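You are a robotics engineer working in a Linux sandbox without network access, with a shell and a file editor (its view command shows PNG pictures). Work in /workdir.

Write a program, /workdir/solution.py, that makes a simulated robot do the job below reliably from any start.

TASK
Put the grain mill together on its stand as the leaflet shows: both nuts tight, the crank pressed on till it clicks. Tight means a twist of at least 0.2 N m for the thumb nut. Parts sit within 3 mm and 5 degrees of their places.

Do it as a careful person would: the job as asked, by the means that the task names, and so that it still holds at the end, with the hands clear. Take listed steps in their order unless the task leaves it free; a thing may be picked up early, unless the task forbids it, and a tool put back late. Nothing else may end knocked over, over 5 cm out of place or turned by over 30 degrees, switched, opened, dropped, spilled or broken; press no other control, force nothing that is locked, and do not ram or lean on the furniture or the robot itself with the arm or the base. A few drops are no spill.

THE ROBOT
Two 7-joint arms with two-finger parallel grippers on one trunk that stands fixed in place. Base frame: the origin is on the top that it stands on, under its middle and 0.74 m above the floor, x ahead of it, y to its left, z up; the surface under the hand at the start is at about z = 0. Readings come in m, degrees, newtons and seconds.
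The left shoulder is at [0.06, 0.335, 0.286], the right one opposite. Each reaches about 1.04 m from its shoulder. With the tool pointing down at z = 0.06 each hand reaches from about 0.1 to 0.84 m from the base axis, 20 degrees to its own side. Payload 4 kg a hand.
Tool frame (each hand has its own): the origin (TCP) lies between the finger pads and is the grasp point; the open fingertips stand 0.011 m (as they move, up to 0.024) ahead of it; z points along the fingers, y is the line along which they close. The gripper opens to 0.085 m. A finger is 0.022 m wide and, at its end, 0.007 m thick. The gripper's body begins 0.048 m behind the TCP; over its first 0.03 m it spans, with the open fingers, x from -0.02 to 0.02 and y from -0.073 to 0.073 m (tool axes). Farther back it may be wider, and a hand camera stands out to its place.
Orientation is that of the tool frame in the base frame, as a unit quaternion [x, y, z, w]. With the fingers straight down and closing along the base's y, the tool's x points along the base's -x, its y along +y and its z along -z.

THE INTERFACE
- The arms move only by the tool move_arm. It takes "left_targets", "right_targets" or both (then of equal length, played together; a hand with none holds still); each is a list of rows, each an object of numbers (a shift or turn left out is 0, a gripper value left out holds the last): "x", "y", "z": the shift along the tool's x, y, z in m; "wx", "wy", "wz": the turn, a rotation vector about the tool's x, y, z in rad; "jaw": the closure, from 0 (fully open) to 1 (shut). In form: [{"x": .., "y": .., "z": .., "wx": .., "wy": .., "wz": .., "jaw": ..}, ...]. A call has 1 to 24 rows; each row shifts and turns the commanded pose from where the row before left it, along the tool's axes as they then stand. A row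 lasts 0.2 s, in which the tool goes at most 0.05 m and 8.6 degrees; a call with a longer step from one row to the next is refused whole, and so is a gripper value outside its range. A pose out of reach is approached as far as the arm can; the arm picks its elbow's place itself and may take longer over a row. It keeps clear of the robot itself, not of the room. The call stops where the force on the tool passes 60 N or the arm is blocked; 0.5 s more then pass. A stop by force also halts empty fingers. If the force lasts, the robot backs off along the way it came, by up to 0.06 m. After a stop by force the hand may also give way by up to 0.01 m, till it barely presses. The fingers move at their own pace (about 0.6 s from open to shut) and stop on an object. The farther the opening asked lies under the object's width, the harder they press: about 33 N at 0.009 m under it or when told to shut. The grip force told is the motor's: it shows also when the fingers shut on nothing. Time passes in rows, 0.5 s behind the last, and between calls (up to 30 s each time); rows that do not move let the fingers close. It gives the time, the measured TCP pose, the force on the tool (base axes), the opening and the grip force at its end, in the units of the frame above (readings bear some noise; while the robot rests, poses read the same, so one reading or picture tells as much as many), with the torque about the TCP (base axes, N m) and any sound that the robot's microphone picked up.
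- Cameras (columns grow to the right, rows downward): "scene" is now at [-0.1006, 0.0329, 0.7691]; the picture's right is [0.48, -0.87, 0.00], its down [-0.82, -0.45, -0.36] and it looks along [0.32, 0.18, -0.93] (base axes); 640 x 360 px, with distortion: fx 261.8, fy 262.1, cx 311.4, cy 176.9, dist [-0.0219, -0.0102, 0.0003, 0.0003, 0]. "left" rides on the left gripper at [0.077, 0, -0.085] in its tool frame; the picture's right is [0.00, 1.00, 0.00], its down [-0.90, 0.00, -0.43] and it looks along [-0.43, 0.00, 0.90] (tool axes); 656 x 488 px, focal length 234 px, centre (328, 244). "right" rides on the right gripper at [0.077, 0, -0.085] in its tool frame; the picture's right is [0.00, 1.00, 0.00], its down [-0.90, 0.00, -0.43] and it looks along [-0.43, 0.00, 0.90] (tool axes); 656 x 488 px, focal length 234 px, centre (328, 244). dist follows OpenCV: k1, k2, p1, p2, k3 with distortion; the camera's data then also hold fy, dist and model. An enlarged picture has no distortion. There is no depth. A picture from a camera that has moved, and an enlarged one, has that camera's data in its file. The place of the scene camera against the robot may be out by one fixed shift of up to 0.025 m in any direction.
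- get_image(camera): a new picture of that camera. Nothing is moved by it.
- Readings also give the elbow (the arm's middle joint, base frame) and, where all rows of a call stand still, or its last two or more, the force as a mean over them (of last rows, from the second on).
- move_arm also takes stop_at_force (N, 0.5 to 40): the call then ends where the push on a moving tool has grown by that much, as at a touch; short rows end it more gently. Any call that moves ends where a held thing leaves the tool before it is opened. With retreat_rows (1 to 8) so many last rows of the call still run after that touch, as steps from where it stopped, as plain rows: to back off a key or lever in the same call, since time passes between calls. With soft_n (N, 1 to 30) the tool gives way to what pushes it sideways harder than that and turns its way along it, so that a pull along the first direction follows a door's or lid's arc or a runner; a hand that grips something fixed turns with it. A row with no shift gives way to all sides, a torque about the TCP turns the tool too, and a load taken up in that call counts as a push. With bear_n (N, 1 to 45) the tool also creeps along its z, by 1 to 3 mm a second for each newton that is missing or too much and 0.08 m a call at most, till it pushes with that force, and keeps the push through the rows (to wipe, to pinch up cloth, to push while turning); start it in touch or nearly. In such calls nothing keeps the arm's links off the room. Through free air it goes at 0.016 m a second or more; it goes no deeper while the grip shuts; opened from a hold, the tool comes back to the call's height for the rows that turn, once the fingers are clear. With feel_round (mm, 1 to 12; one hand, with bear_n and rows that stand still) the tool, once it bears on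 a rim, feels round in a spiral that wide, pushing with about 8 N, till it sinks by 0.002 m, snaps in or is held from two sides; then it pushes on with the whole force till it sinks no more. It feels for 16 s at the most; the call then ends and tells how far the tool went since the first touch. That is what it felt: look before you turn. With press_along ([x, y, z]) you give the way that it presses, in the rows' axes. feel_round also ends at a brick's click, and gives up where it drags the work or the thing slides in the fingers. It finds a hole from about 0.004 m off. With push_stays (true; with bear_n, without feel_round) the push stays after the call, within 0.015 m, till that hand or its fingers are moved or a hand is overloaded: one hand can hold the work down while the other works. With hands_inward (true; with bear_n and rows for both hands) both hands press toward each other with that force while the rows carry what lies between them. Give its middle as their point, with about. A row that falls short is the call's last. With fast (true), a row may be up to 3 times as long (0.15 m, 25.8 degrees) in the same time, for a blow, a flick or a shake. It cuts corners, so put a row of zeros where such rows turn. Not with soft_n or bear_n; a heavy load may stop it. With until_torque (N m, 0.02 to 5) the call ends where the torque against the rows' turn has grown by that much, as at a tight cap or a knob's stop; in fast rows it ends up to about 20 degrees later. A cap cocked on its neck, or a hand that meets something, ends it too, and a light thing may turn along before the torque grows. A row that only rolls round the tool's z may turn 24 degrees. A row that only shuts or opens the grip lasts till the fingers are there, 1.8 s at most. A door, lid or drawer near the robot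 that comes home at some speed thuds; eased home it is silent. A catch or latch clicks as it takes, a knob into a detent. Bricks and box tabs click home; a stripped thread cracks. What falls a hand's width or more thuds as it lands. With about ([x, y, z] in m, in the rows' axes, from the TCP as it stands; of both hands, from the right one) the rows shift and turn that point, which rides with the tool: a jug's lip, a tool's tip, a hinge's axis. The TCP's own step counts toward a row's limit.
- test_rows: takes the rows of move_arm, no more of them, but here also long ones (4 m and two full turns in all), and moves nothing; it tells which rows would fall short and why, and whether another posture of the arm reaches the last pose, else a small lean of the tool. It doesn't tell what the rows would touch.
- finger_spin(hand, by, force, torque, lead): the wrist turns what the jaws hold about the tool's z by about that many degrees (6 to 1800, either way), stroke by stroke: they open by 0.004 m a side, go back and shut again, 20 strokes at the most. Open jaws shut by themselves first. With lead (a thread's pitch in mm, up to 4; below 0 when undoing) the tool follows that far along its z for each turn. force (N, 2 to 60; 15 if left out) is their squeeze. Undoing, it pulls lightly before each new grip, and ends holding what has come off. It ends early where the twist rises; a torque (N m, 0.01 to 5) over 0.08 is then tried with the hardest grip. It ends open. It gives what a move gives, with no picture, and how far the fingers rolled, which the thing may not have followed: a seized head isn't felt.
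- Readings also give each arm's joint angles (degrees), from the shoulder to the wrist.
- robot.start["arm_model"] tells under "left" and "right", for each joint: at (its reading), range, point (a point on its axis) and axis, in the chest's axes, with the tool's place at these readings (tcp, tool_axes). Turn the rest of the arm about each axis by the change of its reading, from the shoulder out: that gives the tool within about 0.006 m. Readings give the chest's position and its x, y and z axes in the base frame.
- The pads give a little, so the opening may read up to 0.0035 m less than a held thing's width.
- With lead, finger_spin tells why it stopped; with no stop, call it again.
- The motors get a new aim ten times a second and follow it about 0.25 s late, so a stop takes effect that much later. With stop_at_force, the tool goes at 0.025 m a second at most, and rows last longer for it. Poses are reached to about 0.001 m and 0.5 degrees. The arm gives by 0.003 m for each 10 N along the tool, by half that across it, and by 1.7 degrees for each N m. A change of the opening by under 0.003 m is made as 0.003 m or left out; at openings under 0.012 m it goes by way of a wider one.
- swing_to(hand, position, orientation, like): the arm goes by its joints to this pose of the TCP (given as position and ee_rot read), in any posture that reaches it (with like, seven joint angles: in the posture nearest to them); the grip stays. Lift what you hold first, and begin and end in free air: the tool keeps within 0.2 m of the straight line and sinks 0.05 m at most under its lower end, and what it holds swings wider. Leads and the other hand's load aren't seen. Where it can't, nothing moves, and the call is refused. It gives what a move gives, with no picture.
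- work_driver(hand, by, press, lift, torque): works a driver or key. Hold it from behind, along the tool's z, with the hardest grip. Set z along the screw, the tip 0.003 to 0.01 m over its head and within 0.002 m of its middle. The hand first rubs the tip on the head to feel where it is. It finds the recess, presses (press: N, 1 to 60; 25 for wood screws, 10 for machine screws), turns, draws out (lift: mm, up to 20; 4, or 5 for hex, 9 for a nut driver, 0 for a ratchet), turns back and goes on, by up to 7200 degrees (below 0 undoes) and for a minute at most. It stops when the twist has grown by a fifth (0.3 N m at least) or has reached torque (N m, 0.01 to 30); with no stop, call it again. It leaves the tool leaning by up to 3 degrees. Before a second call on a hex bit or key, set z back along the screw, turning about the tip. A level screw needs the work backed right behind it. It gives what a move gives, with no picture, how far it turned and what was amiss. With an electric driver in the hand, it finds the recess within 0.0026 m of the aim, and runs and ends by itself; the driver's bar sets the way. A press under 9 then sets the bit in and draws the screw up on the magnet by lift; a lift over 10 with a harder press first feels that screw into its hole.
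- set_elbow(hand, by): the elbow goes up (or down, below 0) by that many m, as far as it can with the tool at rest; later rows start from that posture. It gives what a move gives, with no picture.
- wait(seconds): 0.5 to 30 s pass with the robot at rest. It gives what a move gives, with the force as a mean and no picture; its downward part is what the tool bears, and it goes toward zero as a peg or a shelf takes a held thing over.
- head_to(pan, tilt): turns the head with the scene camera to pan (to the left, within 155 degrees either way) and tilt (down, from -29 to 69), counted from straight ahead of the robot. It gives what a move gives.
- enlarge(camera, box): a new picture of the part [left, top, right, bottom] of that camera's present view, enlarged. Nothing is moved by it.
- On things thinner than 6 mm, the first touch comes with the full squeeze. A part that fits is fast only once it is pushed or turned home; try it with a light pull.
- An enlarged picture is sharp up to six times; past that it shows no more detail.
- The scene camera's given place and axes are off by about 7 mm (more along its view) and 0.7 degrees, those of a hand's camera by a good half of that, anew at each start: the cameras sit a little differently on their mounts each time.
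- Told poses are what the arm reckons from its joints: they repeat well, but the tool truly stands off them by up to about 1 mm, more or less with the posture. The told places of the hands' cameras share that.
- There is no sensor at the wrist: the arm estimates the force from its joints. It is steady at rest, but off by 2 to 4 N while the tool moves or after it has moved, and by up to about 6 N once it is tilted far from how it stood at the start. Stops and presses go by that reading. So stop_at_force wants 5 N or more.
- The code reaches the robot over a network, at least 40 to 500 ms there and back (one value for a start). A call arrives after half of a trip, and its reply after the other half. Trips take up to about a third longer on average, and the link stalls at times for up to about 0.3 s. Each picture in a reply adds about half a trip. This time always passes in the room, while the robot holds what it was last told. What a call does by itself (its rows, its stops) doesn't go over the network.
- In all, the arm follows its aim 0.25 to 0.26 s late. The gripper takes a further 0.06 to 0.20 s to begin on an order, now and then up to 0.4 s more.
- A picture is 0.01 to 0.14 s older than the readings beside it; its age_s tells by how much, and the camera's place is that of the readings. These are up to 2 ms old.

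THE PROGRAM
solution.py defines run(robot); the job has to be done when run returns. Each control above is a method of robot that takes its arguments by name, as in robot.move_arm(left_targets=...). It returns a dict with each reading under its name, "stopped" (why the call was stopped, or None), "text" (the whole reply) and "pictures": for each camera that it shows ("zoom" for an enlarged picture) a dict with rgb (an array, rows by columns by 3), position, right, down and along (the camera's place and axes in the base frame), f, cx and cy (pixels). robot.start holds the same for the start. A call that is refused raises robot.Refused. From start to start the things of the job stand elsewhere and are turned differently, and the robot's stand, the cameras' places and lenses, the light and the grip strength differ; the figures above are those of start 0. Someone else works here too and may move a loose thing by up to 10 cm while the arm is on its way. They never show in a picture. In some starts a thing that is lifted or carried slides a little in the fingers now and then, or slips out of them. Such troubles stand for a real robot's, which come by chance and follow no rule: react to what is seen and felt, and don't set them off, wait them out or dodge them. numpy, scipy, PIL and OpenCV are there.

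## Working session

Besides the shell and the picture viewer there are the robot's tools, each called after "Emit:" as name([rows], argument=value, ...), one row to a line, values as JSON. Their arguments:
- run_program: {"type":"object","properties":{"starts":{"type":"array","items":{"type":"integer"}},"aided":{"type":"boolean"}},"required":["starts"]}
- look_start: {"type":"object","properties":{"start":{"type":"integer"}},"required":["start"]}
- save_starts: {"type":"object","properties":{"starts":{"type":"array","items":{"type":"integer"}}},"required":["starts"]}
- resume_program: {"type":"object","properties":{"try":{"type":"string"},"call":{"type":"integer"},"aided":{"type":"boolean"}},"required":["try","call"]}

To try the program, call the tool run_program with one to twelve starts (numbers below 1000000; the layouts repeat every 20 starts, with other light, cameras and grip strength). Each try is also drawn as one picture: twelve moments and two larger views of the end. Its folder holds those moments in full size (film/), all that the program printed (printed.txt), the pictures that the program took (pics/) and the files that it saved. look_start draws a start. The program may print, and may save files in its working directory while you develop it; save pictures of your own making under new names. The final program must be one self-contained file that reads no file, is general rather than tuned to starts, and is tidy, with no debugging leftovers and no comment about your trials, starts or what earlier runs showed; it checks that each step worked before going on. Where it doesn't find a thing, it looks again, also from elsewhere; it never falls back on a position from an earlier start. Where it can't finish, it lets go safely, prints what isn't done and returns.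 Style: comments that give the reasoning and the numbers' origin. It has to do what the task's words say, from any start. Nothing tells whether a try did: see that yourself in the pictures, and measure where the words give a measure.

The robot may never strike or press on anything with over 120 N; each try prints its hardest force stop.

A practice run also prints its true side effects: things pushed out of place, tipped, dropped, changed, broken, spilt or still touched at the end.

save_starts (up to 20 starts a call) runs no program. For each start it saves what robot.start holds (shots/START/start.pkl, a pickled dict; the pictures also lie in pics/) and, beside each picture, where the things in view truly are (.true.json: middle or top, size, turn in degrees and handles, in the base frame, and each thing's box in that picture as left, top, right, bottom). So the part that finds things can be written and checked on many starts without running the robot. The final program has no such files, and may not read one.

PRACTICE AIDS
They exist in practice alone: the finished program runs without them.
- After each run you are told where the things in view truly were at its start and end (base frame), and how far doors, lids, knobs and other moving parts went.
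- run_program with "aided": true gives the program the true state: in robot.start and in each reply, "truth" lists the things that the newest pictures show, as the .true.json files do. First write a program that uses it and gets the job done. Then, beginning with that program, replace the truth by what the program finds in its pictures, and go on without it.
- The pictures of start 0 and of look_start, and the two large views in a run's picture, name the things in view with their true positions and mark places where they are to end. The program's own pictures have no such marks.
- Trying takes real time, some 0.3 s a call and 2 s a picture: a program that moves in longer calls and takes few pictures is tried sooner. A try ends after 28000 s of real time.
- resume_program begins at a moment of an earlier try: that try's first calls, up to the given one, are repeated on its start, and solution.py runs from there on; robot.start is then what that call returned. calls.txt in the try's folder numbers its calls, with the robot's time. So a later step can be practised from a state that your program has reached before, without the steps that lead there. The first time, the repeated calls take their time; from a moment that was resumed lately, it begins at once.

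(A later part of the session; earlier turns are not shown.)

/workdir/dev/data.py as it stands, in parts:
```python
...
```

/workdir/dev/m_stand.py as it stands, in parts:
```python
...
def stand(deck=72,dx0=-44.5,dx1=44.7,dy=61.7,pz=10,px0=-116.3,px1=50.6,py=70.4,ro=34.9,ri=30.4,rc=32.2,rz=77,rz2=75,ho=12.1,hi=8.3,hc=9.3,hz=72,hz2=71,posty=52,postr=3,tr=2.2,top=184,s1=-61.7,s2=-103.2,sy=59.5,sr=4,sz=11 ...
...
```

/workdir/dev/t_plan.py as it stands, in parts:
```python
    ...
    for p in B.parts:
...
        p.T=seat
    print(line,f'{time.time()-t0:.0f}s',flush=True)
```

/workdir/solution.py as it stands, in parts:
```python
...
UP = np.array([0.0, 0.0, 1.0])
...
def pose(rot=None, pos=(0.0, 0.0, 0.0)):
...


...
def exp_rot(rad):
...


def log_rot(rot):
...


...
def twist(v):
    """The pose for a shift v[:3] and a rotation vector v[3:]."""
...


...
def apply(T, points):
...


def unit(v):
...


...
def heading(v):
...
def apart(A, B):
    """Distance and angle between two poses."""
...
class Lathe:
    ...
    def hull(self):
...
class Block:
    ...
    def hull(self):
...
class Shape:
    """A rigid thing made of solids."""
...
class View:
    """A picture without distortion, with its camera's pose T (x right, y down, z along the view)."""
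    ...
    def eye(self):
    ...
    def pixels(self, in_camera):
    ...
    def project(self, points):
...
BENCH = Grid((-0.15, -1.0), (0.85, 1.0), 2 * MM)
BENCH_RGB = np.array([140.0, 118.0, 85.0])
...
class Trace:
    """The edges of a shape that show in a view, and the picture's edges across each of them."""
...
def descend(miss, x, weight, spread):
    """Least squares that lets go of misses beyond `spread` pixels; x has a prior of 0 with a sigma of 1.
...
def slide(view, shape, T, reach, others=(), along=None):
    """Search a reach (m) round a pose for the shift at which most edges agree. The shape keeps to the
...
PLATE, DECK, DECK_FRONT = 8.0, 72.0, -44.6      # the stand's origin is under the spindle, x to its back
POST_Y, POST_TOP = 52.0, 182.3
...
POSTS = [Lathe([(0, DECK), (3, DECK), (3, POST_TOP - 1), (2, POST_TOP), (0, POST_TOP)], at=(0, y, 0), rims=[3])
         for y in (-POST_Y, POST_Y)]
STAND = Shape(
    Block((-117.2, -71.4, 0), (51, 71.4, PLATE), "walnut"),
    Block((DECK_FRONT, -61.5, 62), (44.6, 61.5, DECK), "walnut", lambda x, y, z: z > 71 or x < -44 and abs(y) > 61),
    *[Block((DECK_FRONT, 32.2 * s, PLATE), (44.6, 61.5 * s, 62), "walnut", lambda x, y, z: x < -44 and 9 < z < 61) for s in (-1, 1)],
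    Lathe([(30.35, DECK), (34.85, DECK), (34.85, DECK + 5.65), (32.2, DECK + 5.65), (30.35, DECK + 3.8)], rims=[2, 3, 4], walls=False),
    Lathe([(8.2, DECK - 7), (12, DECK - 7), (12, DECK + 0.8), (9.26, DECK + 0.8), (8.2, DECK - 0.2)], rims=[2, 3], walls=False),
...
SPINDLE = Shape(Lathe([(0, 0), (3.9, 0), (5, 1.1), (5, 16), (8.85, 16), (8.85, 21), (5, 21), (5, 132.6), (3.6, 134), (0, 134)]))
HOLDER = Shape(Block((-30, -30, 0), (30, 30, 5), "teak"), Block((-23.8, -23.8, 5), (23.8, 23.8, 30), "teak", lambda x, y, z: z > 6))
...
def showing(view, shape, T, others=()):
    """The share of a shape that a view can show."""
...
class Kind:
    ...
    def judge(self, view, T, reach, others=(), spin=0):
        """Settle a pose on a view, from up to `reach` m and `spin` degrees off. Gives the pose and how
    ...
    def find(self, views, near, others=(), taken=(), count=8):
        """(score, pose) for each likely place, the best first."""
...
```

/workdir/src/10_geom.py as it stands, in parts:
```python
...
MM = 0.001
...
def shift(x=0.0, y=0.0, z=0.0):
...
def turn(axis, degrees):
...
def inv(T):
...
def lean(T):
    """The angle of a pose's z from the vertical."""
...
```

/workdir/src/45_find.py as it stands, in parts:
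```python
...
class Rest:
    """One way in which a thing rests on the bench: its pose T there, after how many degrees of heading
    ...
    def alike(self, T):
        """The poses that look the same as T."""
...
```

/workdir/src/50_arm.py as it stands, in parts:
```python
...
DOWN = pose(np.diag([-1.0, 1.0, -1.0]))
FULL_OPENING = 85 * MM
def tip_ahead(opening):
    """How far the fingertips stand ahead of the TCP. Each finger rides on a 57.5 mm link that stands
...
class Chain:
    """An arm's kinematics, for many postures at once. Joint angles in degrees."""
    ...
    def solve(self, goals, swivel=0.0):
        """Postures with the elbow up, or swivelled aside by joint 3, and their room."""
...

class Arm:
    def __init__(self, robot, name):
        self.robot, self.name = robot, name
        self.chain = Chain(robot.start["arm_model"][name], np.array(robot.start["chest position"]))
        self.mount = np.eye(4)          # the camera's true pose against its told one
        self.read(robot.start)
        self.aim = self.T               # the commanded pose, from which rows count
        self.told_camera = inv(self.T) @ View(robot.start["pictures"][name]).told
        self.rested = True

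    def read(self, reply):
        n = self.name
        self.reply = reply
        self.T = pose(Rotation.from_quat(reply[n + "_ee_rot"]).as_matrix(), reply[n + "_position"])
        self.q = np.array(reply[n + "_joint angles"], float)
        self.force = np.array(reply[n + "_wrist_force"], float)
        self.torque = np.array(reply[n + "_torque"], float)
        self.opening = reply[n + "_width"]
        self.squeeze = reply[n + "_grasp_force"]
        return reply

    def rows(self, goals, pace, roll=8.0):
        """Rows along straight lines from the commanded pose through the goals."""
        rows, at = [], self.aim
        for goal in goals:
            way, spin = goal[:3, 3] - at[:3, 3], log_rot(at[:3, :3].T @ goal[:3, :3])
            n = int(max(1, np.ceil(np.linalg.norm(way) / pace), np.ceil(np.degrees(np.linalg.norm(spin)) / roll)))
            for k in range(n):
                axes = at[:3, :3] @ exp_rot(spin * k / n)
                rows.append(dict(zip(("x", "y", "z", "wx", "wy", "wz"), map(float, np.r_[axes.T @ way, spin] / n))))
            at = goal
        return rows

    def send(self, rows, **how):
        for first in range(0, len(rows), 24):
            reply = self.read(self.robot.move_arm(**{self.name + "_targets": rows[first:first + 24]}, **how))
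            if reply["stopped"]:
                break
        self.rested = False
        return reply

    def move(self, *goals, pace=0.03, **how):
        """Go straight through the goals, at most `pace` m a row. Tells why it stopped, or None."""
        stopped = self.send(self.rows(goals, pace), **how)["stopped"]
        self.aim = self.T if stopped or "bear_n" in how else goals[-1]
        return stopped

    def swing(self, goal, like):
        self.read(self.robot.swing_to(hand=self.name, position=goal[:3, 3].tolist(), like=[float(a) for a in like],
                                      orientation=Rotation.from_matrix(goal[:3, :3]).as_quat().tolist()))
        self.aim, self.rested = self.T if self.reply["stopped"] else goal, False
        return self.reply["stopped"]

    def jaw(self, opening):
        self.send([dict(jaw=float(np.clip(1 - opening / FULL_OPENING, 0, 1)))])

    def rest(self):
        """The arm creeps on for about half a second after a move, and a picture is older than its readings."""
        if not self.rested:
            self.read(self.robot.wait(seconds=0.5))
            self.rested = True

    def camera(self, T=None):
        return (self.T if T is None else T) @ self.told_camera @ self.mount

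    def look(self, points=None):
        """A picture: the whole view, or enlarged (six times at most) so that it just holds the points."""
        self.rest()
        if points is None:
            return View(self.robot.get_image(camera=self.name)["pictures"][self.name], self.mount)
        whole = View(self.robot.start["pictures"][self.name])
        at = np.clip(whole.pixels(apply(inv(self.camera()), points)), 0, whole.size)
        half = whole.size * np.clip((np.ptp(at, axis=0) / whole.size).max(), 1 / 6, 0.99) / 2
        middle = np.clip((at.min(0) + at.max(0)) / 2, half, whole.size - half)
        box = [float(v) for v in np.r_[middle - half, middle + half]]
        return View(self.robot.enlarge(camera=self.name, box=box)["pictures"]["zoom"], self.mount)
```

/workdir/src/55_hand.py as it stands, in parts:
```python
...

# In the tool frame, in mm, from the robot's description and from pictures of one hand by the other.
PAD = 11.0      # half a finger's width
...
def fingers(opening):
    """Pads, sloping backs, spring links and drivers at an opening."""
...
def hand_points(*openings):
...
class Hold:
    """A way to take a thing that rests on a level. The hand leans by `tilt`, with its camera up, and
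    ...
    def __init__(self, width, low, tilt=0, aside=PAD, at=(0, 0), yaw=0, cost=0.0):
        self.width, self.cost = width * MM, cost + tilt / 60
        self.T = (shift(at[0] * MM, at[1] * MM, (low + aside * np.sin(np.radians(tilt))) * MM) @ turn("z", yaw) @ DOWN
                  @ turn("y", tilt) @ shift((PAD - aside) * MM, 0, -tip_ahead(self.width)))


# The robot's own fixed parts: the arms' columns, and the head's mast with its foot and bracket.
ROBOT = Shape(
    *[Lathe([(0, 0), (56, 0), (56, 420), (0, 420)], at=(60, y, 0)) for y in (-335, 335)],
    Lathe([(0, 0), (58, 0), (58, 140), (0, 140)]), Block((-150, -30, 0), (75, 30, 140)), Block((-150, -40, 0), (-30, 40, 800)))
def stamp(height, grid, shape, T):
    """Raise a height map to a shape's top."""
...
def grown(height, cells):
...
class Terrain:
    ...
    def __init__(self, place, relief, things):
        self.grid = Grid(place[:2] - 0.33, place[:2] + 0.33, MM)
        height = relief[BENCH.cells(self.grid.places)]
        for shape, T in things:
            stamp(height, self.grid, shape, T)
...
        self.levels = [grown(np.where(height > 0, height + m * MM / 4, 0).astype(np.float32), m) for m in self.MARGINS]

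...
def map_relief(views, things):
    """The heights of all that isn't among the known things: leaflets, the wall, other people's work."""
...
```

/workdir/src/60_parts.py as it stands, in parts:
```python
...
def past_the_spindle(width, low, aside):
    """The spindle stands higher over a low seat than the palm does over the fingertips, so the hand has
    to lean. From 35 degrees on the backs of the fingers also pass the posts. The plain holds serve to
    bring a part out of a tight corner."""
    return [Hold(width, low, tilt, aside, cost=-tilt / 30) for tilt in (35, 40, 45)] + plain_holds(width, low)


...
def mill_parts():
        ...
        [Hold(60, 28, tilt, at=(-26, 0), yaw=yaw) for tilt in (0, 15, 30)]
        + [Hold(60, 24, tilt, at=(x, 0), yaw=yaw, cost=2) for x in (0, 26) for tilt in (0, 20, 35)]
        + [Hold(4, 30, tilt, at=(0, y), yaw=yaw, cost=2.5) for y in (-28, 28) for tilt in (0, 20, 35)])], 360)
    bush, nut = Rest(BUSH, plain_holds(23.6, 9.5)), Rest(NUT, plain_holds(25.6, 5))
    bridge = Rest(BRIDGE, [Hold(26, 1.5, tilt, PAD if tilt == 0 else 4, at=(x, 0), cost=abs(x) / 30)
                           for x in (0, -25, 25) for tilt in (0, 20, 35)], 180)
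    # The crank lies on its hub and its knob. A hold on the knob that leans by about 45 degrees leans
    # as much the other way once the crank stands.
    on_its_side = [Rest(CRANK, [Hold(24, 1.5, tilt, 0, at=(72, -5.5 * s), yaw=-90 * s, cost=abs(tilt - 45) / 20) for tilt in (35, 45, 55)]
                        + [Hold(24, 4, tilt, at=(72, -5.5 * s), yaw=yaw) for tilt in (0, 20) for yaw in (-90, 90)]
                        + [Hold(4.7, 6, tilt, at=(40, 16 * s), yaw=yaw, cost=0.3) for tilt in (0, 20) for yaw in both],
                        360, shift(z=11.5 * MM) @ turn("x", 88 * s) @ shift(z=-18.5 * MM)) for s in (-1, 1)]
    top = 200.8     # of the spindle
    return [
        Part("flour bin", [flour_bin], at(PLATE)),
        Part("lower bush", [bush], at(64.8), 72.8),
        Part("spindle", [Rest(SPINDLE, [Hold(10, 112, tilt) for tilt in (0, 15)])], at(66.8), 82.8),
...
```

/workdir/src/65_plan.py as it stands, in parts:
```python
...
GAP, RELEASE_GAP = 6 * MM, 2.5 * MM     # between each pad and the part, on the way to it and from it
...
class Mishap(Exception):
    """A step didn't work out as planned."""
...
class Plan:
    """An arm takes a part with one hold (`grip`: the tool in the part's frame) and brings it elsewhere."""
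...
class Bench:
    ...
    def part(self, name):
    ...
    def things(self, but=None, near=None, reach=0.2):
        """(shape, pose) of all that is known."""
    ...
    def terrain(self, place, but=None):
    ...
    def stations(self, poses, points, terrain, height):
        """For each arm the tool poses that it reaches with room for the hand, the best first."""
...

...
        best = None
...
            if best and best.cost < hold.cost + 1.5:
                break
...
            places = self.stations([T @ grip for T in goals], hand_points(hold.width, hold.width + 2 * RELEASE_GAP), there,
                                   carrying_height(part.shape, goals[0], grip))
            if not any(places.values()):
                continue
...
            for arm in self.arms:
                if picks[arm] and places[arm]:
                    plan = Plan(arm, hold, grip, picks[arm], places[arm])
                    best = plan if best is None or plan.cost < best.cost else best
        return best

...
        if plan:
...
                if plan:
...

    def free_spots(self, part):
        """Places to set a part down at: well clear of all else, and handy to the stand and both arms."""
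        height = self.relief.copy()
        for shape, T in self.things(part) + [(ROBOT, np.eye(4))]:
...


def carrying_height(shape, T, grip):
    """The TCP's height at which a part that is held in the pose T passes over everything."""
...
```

```bash
cd /workdir && export OMP_NUM_THREADS=1 && python3 - <<'E'
s=open('/workdir/src/55_hand.py').read()
s=s.replace('''        self.levels = [grown(np.where(height > 0, height + m * MM, 0)''','''        # Heights are known better than places, so the margin over things is a quarter of that beside them.
        self.levels = [grown(np.where(height > 0, height + m * MM / 4, 0)''')
open('/workdir/src/55_hand.py','w').write(s)

s=open('/workdir/src/65_plan.py').read()
old=s[s.index('    def plan(self'):s.index('    def free_spots')]
new='''    def plan(self, part, rest, starts, goals):
        """The best way to bring a part from one of the starts to one of the goals, or None."""
        here, there = self.terrain(starts[0][:3, 3], part), self.terrain(goals[0][:3, 3], part)
        best = None
        for hold in sorted(rest.holds, key=lambda h: h.cost):
            if best and best.cost < hold.cost + 1.5:
                break
            grip = inv(rest.T) @ hold.T
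            places = self.stations([T @ grip for T in goals], hand_points(hold.width, hold.width + 2 * RELEASE_GAP), there,
                                   carrying_height(part.shape, goals[0], grip))
            if not any(places.values()):
                continue
            picks = self.stations([T @ grip for T in starts], hand_points(hold.width, hold.width + 2 * GAP), here,
                                  carrying_height(part.shape, starts[0], grip))
            for arm in self.arms:
                if picks[arm] and places[arm]:
                    plan = Plan(arm, hold, grip, picks[arm], places[arm])
                    best = plan if best is None or plan.cost < best.cost else best
        return best

    def route(self, part, seats):
        """A part's next move: to its seat if one hold allows that, else to a free spot that leads on.
        Gives the plan, and for a move to a free spot how the part will rest there."""
        upright, starts = part.rests[0], part.rest.alike(part.T)
        plan = part.rest is upright and self.plan(part, upright, starts, seats)
        if plan:
            return plan, None
        spots = list(itertools.islice(self.free_spots(part), 8))
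        for rest in sorted(part.rests, key=lambda r: (r is not upright, r is not part.rest)):
            for spot in spots:
                goals, stood_up = ([shift(*spot) @ turn("z", h) @ r.poses[0] for h in range(0, 360, 15)] for r in (rest, upright))
                onward = self.plan(part, rest, goals, seats if rest is upright else stood_up)
                if onward and rest.period:
                    goals = [s.T @ inv(onward.grip) for s in onward.picks[:8]]
                plan = onward and self.plan(part, part.rest, starts, goals)
                if plan:
                    return plan, rest
        raise Mishap(f"no hand has room to take the {part}")

'''
s=s.replace(old,new)
open('/workdir/src/65_plan.py','w').write(s)

s=open('/workdir/src/60_parts.py').read()
s=s.replace("return [Hold(width, low, tilt, aside, cost=-1) for tilt in (35, 40, 45)]","return [Hold(width, low, tilt, aside, cost=-tilt / 30) for tilt in (35, 40, 45)]")
s=s.replace('''Hold(24, 1.5, tilt, 0, at=(72, -5.5 * s), yaw=90 * turned, cost=abs(tilt - 45) / 10 + (turned == s))
                                for tilt in (35, 45, 55) for turned in (-s,)]''','''Hold(24, 1.5, tilt, 0, at=(72, -5.5 * s), yaw=-90 * s, cost=abs(tilt - 45) / 20) for tilt in (35, 45, 55)]''')
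open('/workdir/src/60_parts.py','w').write(s)

s=open('/workdir/dev/t_plan.py').read()
old=s[s.index("        seat=B.stand@p.seat"):s.index("        p.T=seat")]
new='''        seat=B.stand@p.seat; line+=f" {p.name.split()[-1][:4]}="
        for k in range(4):
            try: pl,rest=B.route(p,p.rests[0].alike(seat@shift(x=-0.034 if p.name=='flour bin' else 0)))
            except Mishap: line+='NONE'; break
            line+=f"{pl.arm.name[0]}{lean(pl.hold.T@DOWN):.0f}/{pl.picks[0].cost:.0f}/{pl.places[0].cost:.0f}"
            if rest is None: break
            line+='>'; p.T,p.rest=pl.places[0].T@inv(pl.grip),rest
'''
s=s.replace(old,new)
open('/workdir/dev/t_plan.py','w').write(s)
E
(python3 dev/t_plan.py 4 5 7 8 > /tmp/p0.txt 2>&1 &) ; python3 dev/t_plan.py 11 15 16 19 > /tmp/p1.txt 2>&1; sleep 5; cat /tmp/p0.txt /tmp/p1.txt
```

```text
4: bin=r15/1/2 bush=l25/1/3 spin=r0/1/1 spac=r45/1/2 burr=r40/1/1 hous=r40/1/3 burr=r45/2/3 hopp=r15/1/2 brid=l0/1/1 nut=r0/1/1 nut=l25/1/1 bush=l0/1/1 ring=l0/1/1 cran=l20/8/1>l45/1/1>l0/1/1 16s
5: bin=r15/1/2 bush=l0/1/1 spin=l15/1/1 spac=r45/1/2 burr=r45/1/1 hous=r45/1/3 burr=r40/1/2 hopp=r15/1/2 brid=l20/1/1 nut=r15/1/1 nut=r0/1/1 bush=l15/1/1 ring=l0/1/1 cran=l0/1/1>r45/2/1>l0/1/1 16s
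7: bin=r15/1/1 bush=r0/1/1 spin=l0/1/1 spac=r40/1/2 burr=r45/1/1 hous=r45/1/2 burr=r45/1/2 hopp=r15/1/2 brid=l0/1/1 nut=l35/3/1 nut=r0/1/1 bush=r0/1/2 ring=l0/1/1 cran=l0/1/1>l45/1/1>l0/1/2 16s
8: bin=l15/2/2 bush=l0/1/1 spin=r0/1/1 spac=r35/2/2 burr=l40/1/1 hous=r40/1/3 burr=l40/1/3 hopp=l0/1/2 brid=r0/1/1 nut=l0/1/1 nut=l25/1/1 bush=r0/1/1 ring=r0/1/1 cran=r0/1/1>l35/2/1>r0/1/1 15s
11: bin=r15/1/1 bush=l0/1/1 spin=l0/1/1 spac=r45/1/2 burr=r40/1/1 hous=r45/3/2 burr=r45/1/2 hopp=l0/1/2 brid=l0/1/1 nut=r0/1/1 nut=l0/1/1 bush=l0/1/1 ring=l0/1/1 cran=l20/1/1>l45/1/2>l0/1/2 14s
15: bin=r15/1/2 bush=l0/1/1 spin=r0/1/1 spac=r45/1/2 burr=r45/2/1 hous=r45/1/3 burr=r45/1/3 hopp=l0/1/2 brid=r0/1/1 nut=l35/4/1 nut=l0/1/1 bush=l0/1/1 ring=l0/1/1 cran=l0/2/1>r45/2/1>l0/1/1 16s
16: bin=l15/1/2 bush=r0/1/1 spin=r0/1/1 spac=l45/1/2 burr=l45/1/1 hous=l40/1/2 burr=l45/1/3 hopp=r0/1/2 brid=l20/1/1 nut=r0/1/1 nut=r0/1/1 bush=l0/1/1 ring=r0/1/1 cran=l20/3/2>l45/2/1>r0/1/1 14s
19: bin=l0/1/1>r0/2/5 bush=r0/1/2 spin=r0/1/1 spac=r35/1/4 burr=r35/1/4 hous=r40/3/5 burr=r25/2/4 hopp=r0/1/2 brid=r20/1/1 nut=l25/1/1 nut=r0/2/1 bush=l25/1/2 ring=r25/2/2 cran=r20/1/2>l45/1/2>r0/1/2 21s
```

```bash
cd /workdir && export OMP_NUM_THREADS=1 && python3 - <<'E'
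s=open('/workdir/src/50_arm.py').read()
old=s[s.index('class Arm:'):]
new='''class Arm:
    def __init__(self, robot, name):
        self.robot, self.name, self.side = robot, name, 1 if name == "left" else -1
        self.chain = Chain(robot.start["arm_model"][name], np.array(robot.start["chest position"]))
        self.read(robot.start)
        self.aim, self.rested = self.T, True        # aim: the pose from which the next rows count
        self.lens = View(robot.start["pictures"][name])
        self.told_camera = inv(self.T) @ self.lens.told
        self.mount = np.eye(4)                      # the camera's true pose against its told one
        self.white = BENCH_RGB                      # the bench's colour in this camera
        self.load, self.held = None, None           # the part in the hand, and its pose in the tool frame

    def read(self, reply):
        n = self.name
        self.reply = reply
        self.T = pose(Rotation.from_quat(reply[n + "_ee_rot"]).as_matrix(), reply[n + "_position"])
        self.force = np.array(reply[n + "_wrist_force"], float)
        self.opening = reply[n + "_width"]
        return reply

    def rows(self, goals, pace, roll=8.0):
        """Rows along straight lines from the commanded pose through the goals."""
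        rows, at = [], self.aim
        for goal in goals:
            way, spin = goal[:3, 3] - at[:3, 3], log_rot(at[:3, :3].T @ goal[:3, :3])
            n = int(max(1, np.ceil(np.linalg.norm(way) / pace), np.ceil(np.degrees(np.linalg.norm(spin)) / roll)))
            for k in range(n):
                axes = at[:3, :3] @ exp_rot(spin * k / n)
                rows.append(dict(zip(("x", "y", "z", "wx", "wy", "wz"), map(float, np.r_[axes.T @ way, spin] / n))))
            at = goal
        return rows

    def send(self, rows, **how):
        for first in range(0, len(rows), 24):
            reply = self.read(self.robot.move_arm(**{self.name + "_targets": rows[first:first + 24]}, **how))
            if reply["stopped"]:
                break
        self.rested = False
        return reply

    def move(self, *goals, pace=0.03, **how):
        """Go straight through the goals, at most `pace` m a row. Tells why it stopped, or None."""
        stopped = self.send(self.rows(goals, pace), **how)["stopped"]
        self.aim = self.T if stopped or "bear_n" in how else goals[-1]
        return stopped

    def move_exactly(self, *goals, **how):
        """As move, and then make up for what the arm's own readings say is missing."""
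        stopped = self.move(*goals, **how)
        if not stopped:
            self.rest()
            if 0.25 * MM < apart(self.T, self.aim)[0] < 3 * MM:
                self.aim = self.T
                self.move(goals[-1])
        return stopped

    def reaches(self, goal):
        """Whether the robot would go all the straight way to a goal."""
        reply = self.robot.test_rows(**{self.name + "_targets": self.rows([goal], 0.05)})
        return "fall short" not in reply["text"]

    def swing(self, goal, posture=None):
        """Go to a pose by the joints. Tells whether it got there."""
        if posture is None:
            swivels = np.array([0.0, -35, 35, -70, 70])
            postures, room = self.chain.solve(np.array([goal] * len(swivels)), swivels)
            if room.max() < 2:
                return False
            posture = postures[np.argmax(np.minimum(room, 15) - np.abs(swivels) / 30)]
        try:
            self.read(self.robot.swing_to(hand=self.name, position=goal[:3, 3].tolist(), like=posture.tolist(),
                                          orientation=Rotation.from_matrix(goal[:3, :3]).as_quat().tolist()))
        except self.robot.Refused:
            return False
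        self.aim, self.rested = self.T if self.reply["stopped"] else goal, False
        return not self.reply["stopped"]

    def jaw(self, opening):
        self.send([dict(jaw=float(np.clip(1 - opening / FULL_OPENING, 0, 1)))])

    def rest(self):
        """The arm creeps on for about half a second after a move, and a picture is older than its readings."""
        if not self.rested:
            self.read(self.robot.wait(seconds=0.5))
            self.rested = True

    def enlarged(self, box):
        self.rest()
        view = View(self.robot.enlarge(camera=self.name, box=[float(v) for v in box])["pictures"]["zoom"], self.mount, self.white)
        view.covers = [(fingers(self.opening), self.T)]
        return view

    def look(self, points, margin):
        """A picture, enlarged (six times at most) so that it just holds the points and a margin round them."""
        self.rest()
        points = (points[:, None] + margin * np.vstack([np.eye(3), -np.eye(3)])).reshape(-1, 3)
        size = self.lens.size
        at = np.clip(self.lens.pixels(apply(inv(self.T @ self.told_camera @ self.mount), points)), 0, size)
        half = size * np.clip((np.ptp(at, axis=0) / size).max(), 1 / 6, 0.99) / 2
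        middle = np.clip((at.min(0) + at.max(0)) / 2, half, size - half)
        return self.enlarged(np.r_[middle - half, middle + half])


def calibrate(sightings, stand):
    """Find how each camera sits on its hand, from views of the stand from several sides.
    sightings: for each arm its views. Corrects the arms and the views, and gives the stand's pose."""
    arms, marks = list(sightings), []
    for n, arm in enumerate(arms):
        for view in sightings[arm]:
            if showing(view, STAND, stand) > 0.75:
                T, agreement = fit([view], STAND, slide(view, STAND, stand, 15 * MM)[0], (4 * MM, 4 * MM, 5 * MM, 0.7, 0.7, 1.5), 3 * MM)
                if agreement > 0.35:
                    points = Trace(view, STAND, T, 0).local
                    points = points[::max(1, len(points) // 30)]
                    marks.append((n, view, points, view.project(apply(T, points))))
    if not marks:
        return stand
    # How far each may be off: the stand on the bench; a camera on its mount and the tool from its told
    # pose in each view, by the robot's description.
    sigma = np.array([[10 * MM, 10 * MM, 0.1 * MM, 1e-5, 1e-5, 0.03]] + [[4 * MM] * 3 + [0.006] * 3] * len(arms)
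                     + [[0.4 * MM] * 3 + [0.001] * 3] * len(marks))

    def poses(x):
        return [twist(v) for v in x.reshape(-1, 6) * sigma]

    def miss(x):
        P = poses(x)
        return np.concatenate([(view.pixels(apply(inv(view.told @ P[1 + n] @ P[1 + len(arms) + k]) @ stand @ P[0], points)) - at).ravel()
                               for k, (n, view, points, at) in enumerate(marks)])

    x = np.zeros(sigma.size)
    for spread in (30, 2):
        x, _ = descend(miss, x, 1.0, spread)
    for arm, mount in zip(arms, poses(x)[1:]):
        arm.mount = mount
        for view in sightings[arm]:
            view.T, view.maps = view.told @ mount, {}
    return stand @ poses(x)[0]


'''
s=s.replace(old,new)
open('/workdir/src/50_arm.py','w').write(s)

s=open('/workdir/src/55_hand.py').read()
s=s.replace('''        self.width, self.cost = width * MM, cost + tilt / 60
''','''        self.width, self.cost = width * MM, cost + tilt / 60
        self.frame = shift(at[0] * MM, at[1] * MM, (low + 6) * MM) @ turn("z", yaw)       # at the pads; y across them
''')
s=s.replace('''

# The robot's own fixed''','''
    def fits(self, opening):
        """Whether the jaws read as they should on this hold. The pads give by up to 3.5 mm."""
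        return max(self.width - 4.5 * MM, 1.2 * MM) < opening < self.width + 3.5 * MM


# The robot's own fixed''')
open('/workdir/src/55_hand.py','w').write(s)
E
cat > src/70_job.py <<'E'
# ----------------------------------------------------------------------------------------------
# The job
# ----------------------------------------------------------------------------------------------

# From this height the cameras cover the bench in two rows of pictures. The box is the half of the
# view that looks most nearly straight down.
SURVEY_HEIGHT, SURVEY_BOX = 0.36, (164, 20, 492, 264)
SURVEY_PLACES = [(0.48, 0.11), (0.26, 0.11), (0.26, 0.35), (0.48, 0.35), (0.48, 0.59), (0.26, 0.59)]
TOUCH = 9.0         # N; the force reading is off by up to 4 N while the tool moves
THE_STAND = Rest(STAND, period=360)


class Job:
    def __init__(self, robot):
        self.robot = robot
        self.arms = [Arm(robot, "left"), Arm(robot, "right")]
        self.bench = Bench(self.arms)

    # ---- getting about

    def rise(self, arm, height):
        if arm.aim[2, 3] < height - MM:
            arm.move(shift(z=height - arm.aim[2, 3]) @ arm.aim)

    def park(self, arm):
        x, y = SURVEY_PLACES[-1]
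        home = shift(x, y * arm.side, SURVEY_HEIGHT) @ DOWN
        if apart(arm.aim, home)[0] > 0.01:
            self.rise(arm, CEILING + 0.025)
            arm.swing(home)

    def fly(self, arm, T, posture=None):
        """Swing one arm to a high pose, with the other out of its way."""
        for other in self.arms:
            if other is not arm:
                self.park(other)
        self.rise(arm, CEILING + 0.025)
        return arm.swing(T, posture)

    def go_over(self, arm, stations):
        """Swing to over the first station that the robot does reach."""
        for station in stations[:3]:
            if self.fly(arm, station.above, station.posture) and arm.reaches(station.T):
                return station
            self.check_grip(arm)
            self.bench.barred.append((arm, station.T))
        raise Mishap(f"the {arm.name} arm doesn't get there")

    # ---- finding things

    def sweep(self, arm, places):
        """Pictures of the bench from over each (x, y) place that the arm reaches."""
        arm.jaw(FULL_OPENING)
        return [arm.enlarged(SURVEY_BOX) for x, y in places if self.fly(arm, shift(x, y, SURVEY_HEIGHT) @ DOWN)]

    def survey(self):
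        """Find the stand, set the cameras by it, and find the parts and whatever else stands about."""
        bench, views = self.bench, {}
        for arm, places in zip(self.arms, (SURVEY_PLACES, SURVEY_PLACES[::-1])):
            views[arm] = self.sweep(arm, [(x, y * arm.side) for x, y in places])
            # The near row shows mostly bare bench.
            arm.white = np.median(np.vstack([v.rgb[::4, ::4].reshape(-1, 3) for v in views[arm] if v.eye[0] < 0.3]), axis=0)
            for view in views[arm]:
                view.bench = arm.white
        overview = [v for arm in self.arms for v in views[arm]]
        found = THE_STAND.find(overview, np.array([0.35, 0.0]), count=3)
        if not found or found[0][0] < 0.3:
            raise Mishap("the stand isn't in sight")
        stand = found[0][1]
        for arm in self.arms[::-1]:
            views[arm] = views[arm] + self.circle(arm, stand)
        bench.stand = calibrate(views, stand)
        # Big parts first: they are the surest, and their places are then ruled out for the small ones.
        spindle = bench.part("spindle")
        for part in sorted(bench.parts + [bench.holder], key=lambda p: -p.shape.size.prod()):
            if part is not spindle:
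                self.identify(part, overview, bench.stand[:3, 3], part.rests[1:] if part.name == "crank" else part.rests[:1])
        bench.relief = map_relief(overview, bench.things() + [(ROBOT, np.eye(4))])

    def circle(self, arm, stand):
        """Views of the stand with the hand turned three ways, from as near as the arm gets."""
        views, shoulder = [], arm.chain.points[0, :2]
        for yaw in (0, 120, 240):
            for share in (1, 0.9, 0.8, 0.7):
                place = shoulder + share * (apply(stand, (-0.02, 0, 0))[:2] - shoulder)
                if self.fly(arm, shift(*place, 0.29) @ turn("z", yaw) @ DOWN):
                    views.append(arm.look(apply(stand, STAND.hull), 12 * MM))
                    break
        return views

    def identify(self, part, views, near, rests):
        """Take the best likeness of a part in the views as its place. Tells whether there is one."""
        bench = self.bench
        others = bench.things(part)
        taken = [(apply(T, shape.middle), shape.size[:2].min() / 2) for shape, T in others] + [(place, 10 * MM) for place in part.not_at]
        found = [(score / (1 + (np.linalg.norm(T[:2, 3] - near[:2]) / 0.9) ** 2), T, rest)
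                 for rest in rests for score, T in rest.find(views, near, others, taken) if score > 0.35]
        if found:
            _, part.T, part.rest = max(found, key=lambda f: f[0])
            if part is bench.holder:
                bench.part("spindle").T = part.T @ IN_HOLDER
        return bool(found)

    def search(self, part):
        """Look for a part round where it was last, and then all over the bench."""
        bench = self.bench
        near = bench.stand[:3, 3] if part.T is None else apply(part.T, part.shape.middle)
        x, y = np.clip(near[0] + 0.06, 0.26, 0.48), near[1]
        part.T, views = None, []
        rounds = [[(x, y - 0.06), (x, y + 0.06)], [(x, y * side) for side in (1, -1) for x, y in SURVEY_PLACES]]
        for places in rounds:
            for place in places:
                views += self.sweep(self.arms[0 if place[1] > 0 else 1], [place])
            if self.identify(part, views, near, part.rests):
                footprint = np.zeros(BENCH.shape, np.float32)
                stamp(footprint, BENCH, part.shape, part.T)
                bench.relief[grown(footprint, 4) > 0] = 0
                return
        raise Mishap(f"the {part} isn't in sight")

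    def spot(self, arm, part, reach):
        """Look at a part that should lie within `reach` of where it was seen, and correct its pose."""
        bench = self.bench
        thing = bench.holder if part.name == "spindle" else part
        view = arm.look(apply(thing.T, thing.shape.hull), reach)
        others = [t for t in bench.things(part, part.T[:3, 3]) if t[1] is not thing.T]
        T, score = thing.rest.judge(view, thing.T, reach, others, spin=2)
        if score < 0.25:
            thing.not_at.append(apply(thing.T, thing.shape.middle))
            self.rise(arm, CEILING + 0.025)
            self.search(thing)
            raise Mishap(f"the {part} wasn't where it had been seen")
        thing.T = T
        if thing is not part:
            part.T = fit([view], SPINDLE, T @ IN_HOLDER, (0.5 * MM, 0.5 * MM, 0.2 * MM, 1.5, 1.5, 0), 4 * MM, [(HOLDER, T)], T @ IN_HOLDER)[0]

    # ---- handling parts

    def take(self, part, plan):
        arm, hold = plan.arm, plan.hold
        station = self.go_over(arm, plan.picks)
        arm.jaw(hold.width + 2 * GAP)
        planned = part.T
        grip = inv(planned) @ station.T
        # Look from high up and again from close by: the part may be moved while the arm is on its way.
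        over = apply(planned, part.shape.hull)[:, 2].max() + 15 * MM - apply(station.T, hand_points(hold.width))[:, 2].min()
        for reach, lift in ((15 * MM, over), (6 * MM, 0)):
            self.spot(arm, part, reach)
            if np.greater(apart(part.T, planned), (6 * MM, 5)).any():
                raise Mishap(f"the {part} has moved")
            if lift:
                stopped = arm.move(shift(z=station.above[2, 3] - station.T[2, 3]) @ part.T @ grip, shift(z=lift) @ part.T @ grip)
            else:
                stopped = arm.move_exactly(shift(z=over - 10 * MM) @ part.T @ grip) or arm.move(part.T @ grip, pace=4 * MM, stop_at_force=TOUCH)
            if stopped:
                raise Mishap(f"the hand met something on its way to the {part}")
        arm.jaw(0)
        if not hold.fits(arm.opening):
            arm.jaw(hold.width + 2 * GAP)
            raise Mishap(f"the jaws closed to {arm.opening / MM:.0f} mm on the {part}")
        arm.load, arm.hold, arm.held = part, hold, inv(plan.grip)
        arm.pads = inv(plan.grip) @ inv(part.rest.T) @ hold.frame
        part.T = None
        arm.move(shift(z=25 * MM) @ arm.aim, pace=6 * MM)
        self.check_grip(arm)
        self.rise(arm, station.above[2, 3])
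        self.check_grip(arm)

    def check_grip(self, arm):
        part = arm.load
        if part and not arm.hold.fits(arm.opening):
            part.T, arm.load = arm.T @ arm.held, None
            self.search(part)
            raise Mishap(f"the {part} slipped out")

    def gauge(self, arm):
        """Measure how the part sits in the hand. The pads leave it free to slide and turn between them."""
        part = arm.load
        arm.rest()
        T = arm.T @ arm.held
        view = arm.look(apply(T, part.shape.hull), 5 * MM)
        T, agreement = fit([view], part.shape, T, (2 * MM, 0.5 * MM, 1 * MM, 1, 3, 1 if part.rest.period else 0), 3 * MM, frame=arm.T @ arm.pads)
        arm.held = inv(arm.T) @ T
        return agreement

    def let_go(self, arm, height):
        part = arm.load
        part.T, arm.load = arm.T @ arm.held, None
        arm.jaw(arm.opening + 2 * RELEASE_GAP)
        arm.move(shift(z=25 * MM) @ arm.aim, pace=8 * MM)
        self.rise(arm, height)

    def set_down(self, part, plan, rest):
        arm = plan.arm
        station = self.go_over(arm, plan.places)
        goal = station.T @ inv(plan.grip)
        arm.move(shift(z=25 * MM) @ station.T)
        self.check_grip(arm)
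        self.gauge(arm)
        arm.move(shift(z=8 * MM) @ goal @ inv(arm.held), pace=10 * MM)
        arm.move(shift(z=-MM) @ goal @ inv(arm.held), pace=2 * MM, stop_at_force=TOUCH)
        self.let_go(arm, station.above[2, 3])
        part.T, part.rest = goal, rest

    def sight_stand(self, arm, part):
        """The stand's pose as this camera sees it from here. The arm's own small errors then drop out,
        since the part in the hand is measured from the same place."""
        bench = self.bench
        view = arm.look(apply(bench.stand, STAND.solids[1].hull()), 8 * MM)
        others = [(p.shape, p.T) for p in bench.parts if p.mounted] + ([(part.shape, arm.T @ arm.held)] if arm.load else [])
        frame = bench.stand @ shift(z=DECK * MM)
        return fit([view], STAND, bench.stand, (MM, MM, 0.5 * MM, 0, 0, 0.2), 2.5 * MM, others, frame)[0]

    def sight_guide(self, arm, part, stand):
        """How far the top of the spindle, or of the posts, lies from over the part's seat."""
        bench = self.bench
        others = [(p.shape, p.T) for p in bench.parts if p.mounted and p.name != "spindle"] + [(part.shape, arm.T @ arm.held)]
        if part.guide == "spindle":
            # The spindle leans as far as the play in its bush allows.
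            shape, T, freedom = SPINDLE, stand @ bench.part("spindle").seat, (0.5 * MM, 0.5 * MM, 0.3 * MM, 1, 1, 0)
            tops = np.array([[0, 0, SPINDLE.size[2]]])
        else:
            posts = [p for p in POSTS if p.T[1, 3] * part.seat[1, 3] >= 0]
            shape, T, freedom = Shape(*posts), stand, (MM, MM, 0.3 * MM, 0, 0, 0)
            tops = np.array([p.T[:3, 3] + POST_TOP * MM * UP for p in posts])
        view = arm.look(apply(T, tops), 14 * MM)
        seen = fit([view], shape, T, freedom, 4 * MM, others, T)[0]
        return (apply(seen, tops) - apply(T, tops)).mean(0) * (1, 1, 0)

    def bring(self, part, plan):
        """Carry a part to just over its mouth and line it up. Gives its seat as seen from there."""
        arm, bench = plan.arm, self.bench
        station = self.go_over(arm, plan.places)
        self.check_grip(arm)
        local = inv(bench.stand) @ station.T @ inv(plan.grip)
        depth = part.mouth - part.seat[2, 3]
        self.gauge(arm)
        # A guide would hide under the part, so the hand first waits a little farther from its camera.
        aside = np.zeros(3)
        if part.guide:
            aside = -unit(station.T[:3, 0] * (1, 1, 0)) * (part.shape.size[1] / 2 + 14 * MM)
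        hover = shift(*aside + (depth + (28 if part.guide == "posts" else 10) * MM) * UP) @ bench.stand @ local @ inv(arm.held)
        high = shift(z=max(0, 0.215 - (hover @ arm.held)[2, 3])) @ hover
        arm.move(high)
        if arm.move(hover, pace=5 * MM, stop_at_force=TOUCH):
            raise Mishap(f"the {part} met something on its way down")
        self.check_grip(arm)
        self.gauge(arm)
        stand = self.sight_stand(arm, part)
        seat = shift(*(stand[:3, 3] - bench.stand[:3, 3]) * (0, 0, -1)) @ stand @ local
        entry = shift(*depth * UP + (self.sight_guide(arm, part, stand) if part.guide else 0)) @ seat
        arm.move_exactly(shift(z=(arm.aim @ arm.held)[2, 3] - entry[2, 3]) @ entry @ inv(arm.held), shift(z=4 * MM) @ entry @ inv(arm.held), pace=10 * MM)
        return entry, seat, station

    def lower(self, arm, entry, seat):
        """Thread the part on and lower it till it touches. Gives how high over its seat it ends."""
        grip, depth = inv(arm.held), entry[2, 3] - seat[2, 3]
        legs = [(shift(z=-min(6 * MM, depth / 2)) @ entry, 2 * MM)]
        if depth > 30 * MM:
            legs += [(shift(z=depth / 2) @ seat, 5 * MM), (shift(z=5 * MM) @ seat, 5 * MM)]
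        for T, pace in legs + [(shift(z=-3 * MM) @ seat, 2 * MM)]:
            if arm.move(T @ grip, pace=pace, stop_at_force=TOUCH):
                break
        return (arm.T @ arm.held)[2, 3] - seat[2, 3]

    def press(self, arm, force, **how):
        """Push straight down with a force, for about two seconds."""
        down = arm.aim[:3, :3].T @ -UP
        arm.send([{}] * 10, bear_n=force, press_along=down.tolist(), **how)
        arm.aim = arm.T
        return arm.reply

    def put_on(self, part, plan):
        arm = plan.arm
        entry, seat, station = self.bring(part, plan)
        high = self.lower(arm, entry, seat)
        if high > 2 * MM:
            self.press(arm, 20, feel_round=3)
        self.let_go(arm, station.above[2, 3])
        part.T, part.mounted = self.bench.stand @ inv(self.bench.stand) @ seat, True

    def slide_in(self, part, plan):
        """The bin: carry it half into its slot, set it down, and push it home by its knob."""
        arm, bench = plan.arm, self.bench
        station = self.go_over(arm, plan.places)
        self.check_grip(arm)
        self.gauge(arm)
        arm.move(bench.stand @ shift(x=-0.095, z=0.09) @ inv(arm.held))
        arm.move(bench.stand @ shift(x=-0.095, z=0.02) @ inv(arm.held), pace=10 * MM)
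        self.check_grip(arm)
        self.gauge(arm)
        seat = self.sight_stand(arm, part) @ part.seat
        grip = inv(arm.held)
        arm.move_exactly(seat @ shift(x=-0.092, z=3 * MM) @ grip, pace=5 * MM)
        if arm.move(seat @ shift(x=HALF_IN, z=3 * MM) @ grip, pace=4 * MM, stop_at_force=TOUCH):
            raise Mishap("the bin caught in its slot")
        arm.move(seat @ shift(x=HALF_IN, z=-0.5 * MM) @ grip, pace=2 * MM, stop_at_force=TOUCH)
        self.let_go(arm, 0.12)
        push = seat @ shift(-59.6 * MM - PAD * MM, 0, 20 * MM + tip_ahead(0)) @ turn("z", 0 if arm.aim[0, 0] < 0 else 180) @ DOWN
        arm.jaw(0)
        arm.move(shift(x=HALF_IN - 10 * MM, z=0.06) @ push)
        arm.move(shift(x=HALF_IN - 10 * MM) @ push, pace=5 * MM, stop_at_force=TOUCH)
        arm.move(shift(x=-8 * MM) @ push, pace=4 * MM, stop_at_force=TOUCH)
        arm.move(shift(x=12 * MM) @ push, pace=1.5 * MM, stop_at_force=TOUCH)
        print("bin pushed to", (inv(push) @ arm.T)[:3, 3], arm.reply["stopped"])
        arm.move(shift(x=-8 * MM) @ arm.aim, shift(x=-8 * MM, z=0.05) @ arm.aim)
        part.T, part.mounted = bench.stand @ part.seat, True

    def screw_on(self, part, plan):
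        arm = plan.arm
        entry, seat, station = self.bring(part, plan)
        self.lower(arm, entry, seat)
        for _ in range(8):
            reply = arm.read(self.robot.finger_spin(hand=arm.name, by=1800, force=15, torque=0.35, lead=1.0))
            print((arm.T @ arm.held)[2, 3], reply["text"][:300], [k for k in reply if "left" not in k and "right" not in k])
            if reply["stopped"] or "tight" in reply["text"]:
                break
        arm.aim, arm.rested = arm.T, False
        self.let_go(arm, station.above[2, 3])
        part.T, part.mounted = seat, True

    def press_on(self, part, plan):
        arm = plan.arm
        entry, seat, station = self.bring(part, plan)
        self.lower(arm, entry, seat)
        print(self.press(arm, 45)["text"][:600])
        self.let_go(arm, station.above[2, 3])
        part.T, part.mounted = seat, True

    def mount(self, part):
        bench = self.bench
        seat = bench.stand @ part.seat @ shift(x=HALF_IN if part.name == "flour bin" else 0)
        how = {"bin": self.slide_in, "nut": self.screw_on, "crank": self.press_on}.get(part.name.split()[-1], self.put_on)
        for _ in range(6):
            try:
                if part.T is None:
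                    self.search(part)
                plan, rest = bench.route(part, part.rests[0].alike(seat))
                self.take(part, plan)
                if rest:
                    self.set_down(part, plan, rest)
                else:
                    return how(part, plan)
            except Mishap as mishap:
                print(f"Trying anew: {mishap}.")
                if any(arm.load for arm in self.arms):
                    raise
        raise Mishap(f"the {part} isn't on")


HALF_IN = -34 * MM


def run(robot):
    job = Job(robot)
    try:
        job.survey()
        for part in job.bench.parts:
            job.mount(part)
    except Mishap as mishap:
        print(f"Not done: {mishap}.")
    for arm in job.arms:
        job.park(arm)
E
cat > dev/hook.py <<'E'


# ======== development logging (not part of the solution) ========
import pickle, time
np.set_printoptions(precision=1, suppress=True, linewidth=200)
_LOG = open('dev.txt', 'w'); _N = [0]; _CLOCK = [0.0]; _CALLS = [0]
def _say(*a):
    print(f'[{_CALLS[0]:3d} {_CLOCK[0]:5.0f}]', *a, file=_LOG, flush=True)
def _d(A, B):
    """B against A: shift of the origin in mm, turn in degrees, base axes"""
    return f'{(B[:3,3]-A[:3,3])/MM} {np.degrees(log_rot(B[:3,:3]@A[:3,:3].T))}'
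def _dump(tag, view, shape, T0, T, others, **kw):
    _N[0] += 1
    pic = dict(view.picture); pic['rgb'] = cv2.imencode('.jpg', view.rgb, [1, 95])[1]
    nm = lambda s: next((k for k, v in globals().items() if v is s and k.isupper()), None)
    pickle.dump(dict(tag=tag, pic=pic, camT=view.T, bench=view.bench, shape=nm(shape), T0=T0, T=T, others=[(nm(s), P) for s, P in others if nm(s)],
                     tool=view.covers[0][1] if view.covers else None, opening=_W[0], **kw), open(f'v{_N[0]:03d}.pkl', 'wb'))
    return f'v{_N[0]:03d}'
_IN = []; _W = [0]
def _wrap(cls, name, before=None, after=None):
    f = getattr(cls, name)
    def g(self, *a, **k):
        _IN.append(name)
        try:
            if before: before(self, *a, **k)
            r = f(self, *a, **k)
            if after: after(self, r, *a, **k)
            return r
        except Mishap as e:
            if name in ('take', 'set_down', 'put_on', 'slide_in', 'screw_on', 'press_on', 'route'): _say('MISHAP in', name, e)
            raise
        finally: _IN.pop()
    setattr(cls, name, g)
_fit = fit
def fit(views, shape, T, freedom, reach, others=(), frame=None):
    r = _fit(views, shape, T, freedom, reach, others, frame)
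    if _IN and 'identify' not in _IN and 'survey' not in _IN and _IN[-1] != 'judge':
        _say('   fit', _IN[-1], _d(T, r[0]), f'{r[1]:.2f}', _dump(_IN[-1], views[0], shape, T, r[0], others, score=r[1], freedom=freedom, reach=reach, frame=frame))
    return r
def _judged(self, r, view, T, reach, others=(), spin=0):
    if 'identify' not in _IN and 'survey' not in _IN:
        _say('   judge', _d(T, r[0]), f'{r[1]:.2f}', _dump('judge', view, self.shape, T, r[0], others, score=r[1], reach=reach))
_wrap(Rest, 'judge', None, _judged)
def _read(self, r, reply):
    _CLOCK[0] = reply.get('clock', _CLOCK[0]); _W[0] = self.opening
    if reply.get('stopped') or 'sound' in reply['text'].lower() or 'heard' in reply['text'].lower():
        _say('   stop:', str(reply.get('stopped'))[:150], '| F', self.force, 'z %.1f' % (self.T[2, 3] / MM), {k: v for k, v in reply.items() if not k.startswith(('left', 'right', 'chest', 'head', 'pictures', 'text', 'clock', 'stopped', 'arm_model'))})
_wrap(Arm, 'read', None, _read)
for _n in ('spot', 'gauge', 'sight_stand', 'sight_guide', 'set_down', 'put_on', 'slide_in', 'screw_on', 'press_on', 'inspect'):
    if hasattr(Job, _n): _wrap(Job, _n)
_wrap(Job, 'mount', lambda s, p: _say('==', p))
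_wrap(Job, 'search', lambda s, p, *a, **k: _say(' search', p))
_wrap(Job, 'take', None, lambda s, r, p, plan: _say(' taken, opening %.1f' % (plan.arm.opening / MM)))
_wrap(Job, 'lower', None, lambda s, r, *a, **k: _say(' lowered to %.1f' % (r / MM)))
_wrap(Job, 'press', None, lambda s, r, arm, *a, **k: _say(' pressed', a, k, 'z %.1f' % (arm.T[2, 3] / MM), arm.force))
_wrap(Job, 'identify', None, lambda s, r, p, *a, **k: _say(' identify', p, r and (apply(p.T, p.shape.middle) / MM, p.rests.index(p.rest))))
_wrap(Job, 'survey', None, lambda s, r: _say('stand', s.bench.stand[:3, 3] / MM, '%.2f' % heading(s.bench.stand[:, 0]), [_d(np.eye(4), a.mount) for a in s.arms]))
_wrap(Bench, 'route', None, lambda s, r, p, *a: _say(' route', r[0].arm.name, 'tilt %.0f' % lean(r[0].hold.T @ DOWN), 'pick %.1f place %.1f' % (r[0].picks[0].cost, r[0].places[0].cost), 'via spot' if r[1] else ''))
_wrap(Arm, 'swing', None, lambda s, r, T, *a: r or _say('   no swing', s.name, T[:3, 3] / MM))
_wrap(Arm, 'reaches', None, lambda s, r, T: r or _say('   no reach', s.name, T[:3, 3] / MM))
class _Counter:
    def __init__(s, r): s._r = r
    def __getattr__(s, n):
        f = getattr(s._r, n)
        if n in ('start', 'Refused'): return f
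        def g(**k):
            _CALLS[0] += 1
            return f(**k)
        return g
_run = run
def run(robot):
    _run(_Counter(robot))
E
cat > dev/build.sh <<'E'
#!/bin/bash
cd /workdir; cat src/*.py $([ "$1" = clean ] || echo dev/hook.py) $2 > solution.py; python3 -m py_compile solution.py && rm -rf __pycache__
E
chmod +x dev/build.sh; dev/build.sh; wc -l solution.py
```

```text
1596 solution.py
```

Emit:
run_program(starts=[0])

```text
start 0: the program ran to its end; ended at 674 s after 322 calls; force stops 0; side effects: none; picture: runs/011_start0/film.png
truly, at the start (base frame, m): flour bin middle [0.141, 0.197, 0.023], turned -94.0 degrees; bush middle [0.184, -0.13, 0.009], turned -147.0 degrees; spindle middle [0.428, -0.196, 0.081], turned -81.0 degrees; spacer middle [0.243, 0.024, 0.005], turned 146.0 degrees; cone burr middle [0.466, 0.107, 0.013], turned 19.0 degrees; burr housing middle [0.306, 0.397, 0.019], turned 127.0 degrees; ring burr middle [0.168, -0.016, 0.012], turned 163.0 degrees; hopper middle [0.433, 0.307, 0.023], turned -106.0 degrees; bridge middle [0.296, 0.163, 0.005], turned -6.0 degrees; bush middle [0.107, -0.155, 0.009], turned -170.0 degrees; setting ring middle [0.315, -0.223, 0.005], turned 7.0 degrees; thumb nut middle [0.477, 0.028, 0.007], turned -168.0 degrees; thumb nut middle [0.244, -0.126, 0.007], turned 91.0 degrees; crank middle [0.429, -0.084, 0.012], turned -120.0 degrees; spindle holder middle [0.428, -0.196, 0.015], turned -81.0 degrees; grain mill leaflet middle [0.613, 0.031, 0.133], turned -89.0 degrees
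truly, at the end (base frame, m): flour bin middle [0.37, 0.049, 0.033], turned -90.0 degrees; bush middle [0.38, 0.05, 0.075], turned -114.0 degrees; spindle middle [0.378, 0.049, 0.135], turned -53.0 degrees; spacer middle [0.379, 0.049, 0.094], turned 135.0 degrees; cone burr middle [0.466, 0.107, 0.013], turned 19.0 degrees; burr housing middle [0.306, 0.397, 0.019], turned 127.0 degrees; ring burr middle [0.168, -0.016, 0.012], turned 163.0 degrees; hopper middle [0.433, 0.307, 0.023], turned -106.0 degrees; bridge middle [0.296, 0.163, 0.005], turned -6.0 degrees; bush middle [0.107, -0.155, 0.009], turned -170.0 degrees; setting ring middle [0.315, -0.223, 0.005], turned 7.0 degrees; thumb nut middle [0.477, 0.028, 0.007], turned -168.0 degrees; thumb nut middle [0.244, -0.126, 0.007], turned 91.0 degrees; crank middle [0.429, -0.084, 0.012], turned -120.0 degrees; long bolt middle [0.265, 0.495, 0.083], turned -90.0 degrees; long bolt middle [0.31, 0.495, 0.083], turned -90.0 degrees
Trying anew: the flour bin wasn't where it had been seen.
bin pushed to [0. 0. 0.] stopped in row 11 (right hand): the force on the tool changed by as much as was asked; the commanded pose now lies on the row's line, as far along as the tool got
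Trying anew: the cone burr wasn't where it had been seen.
Trying anew: the cone burr wasn't where it had been seen.
Trying anew: the cone burr wasn't where it had been seen.
Trying anew: the cone burr wasn't where it had been seen.
Trying anew: the cone burr wasn't where it had been seen.
Trying anew: the cone burr wasn't where it had been seen.
Not done: the cone burr isn't on.
```

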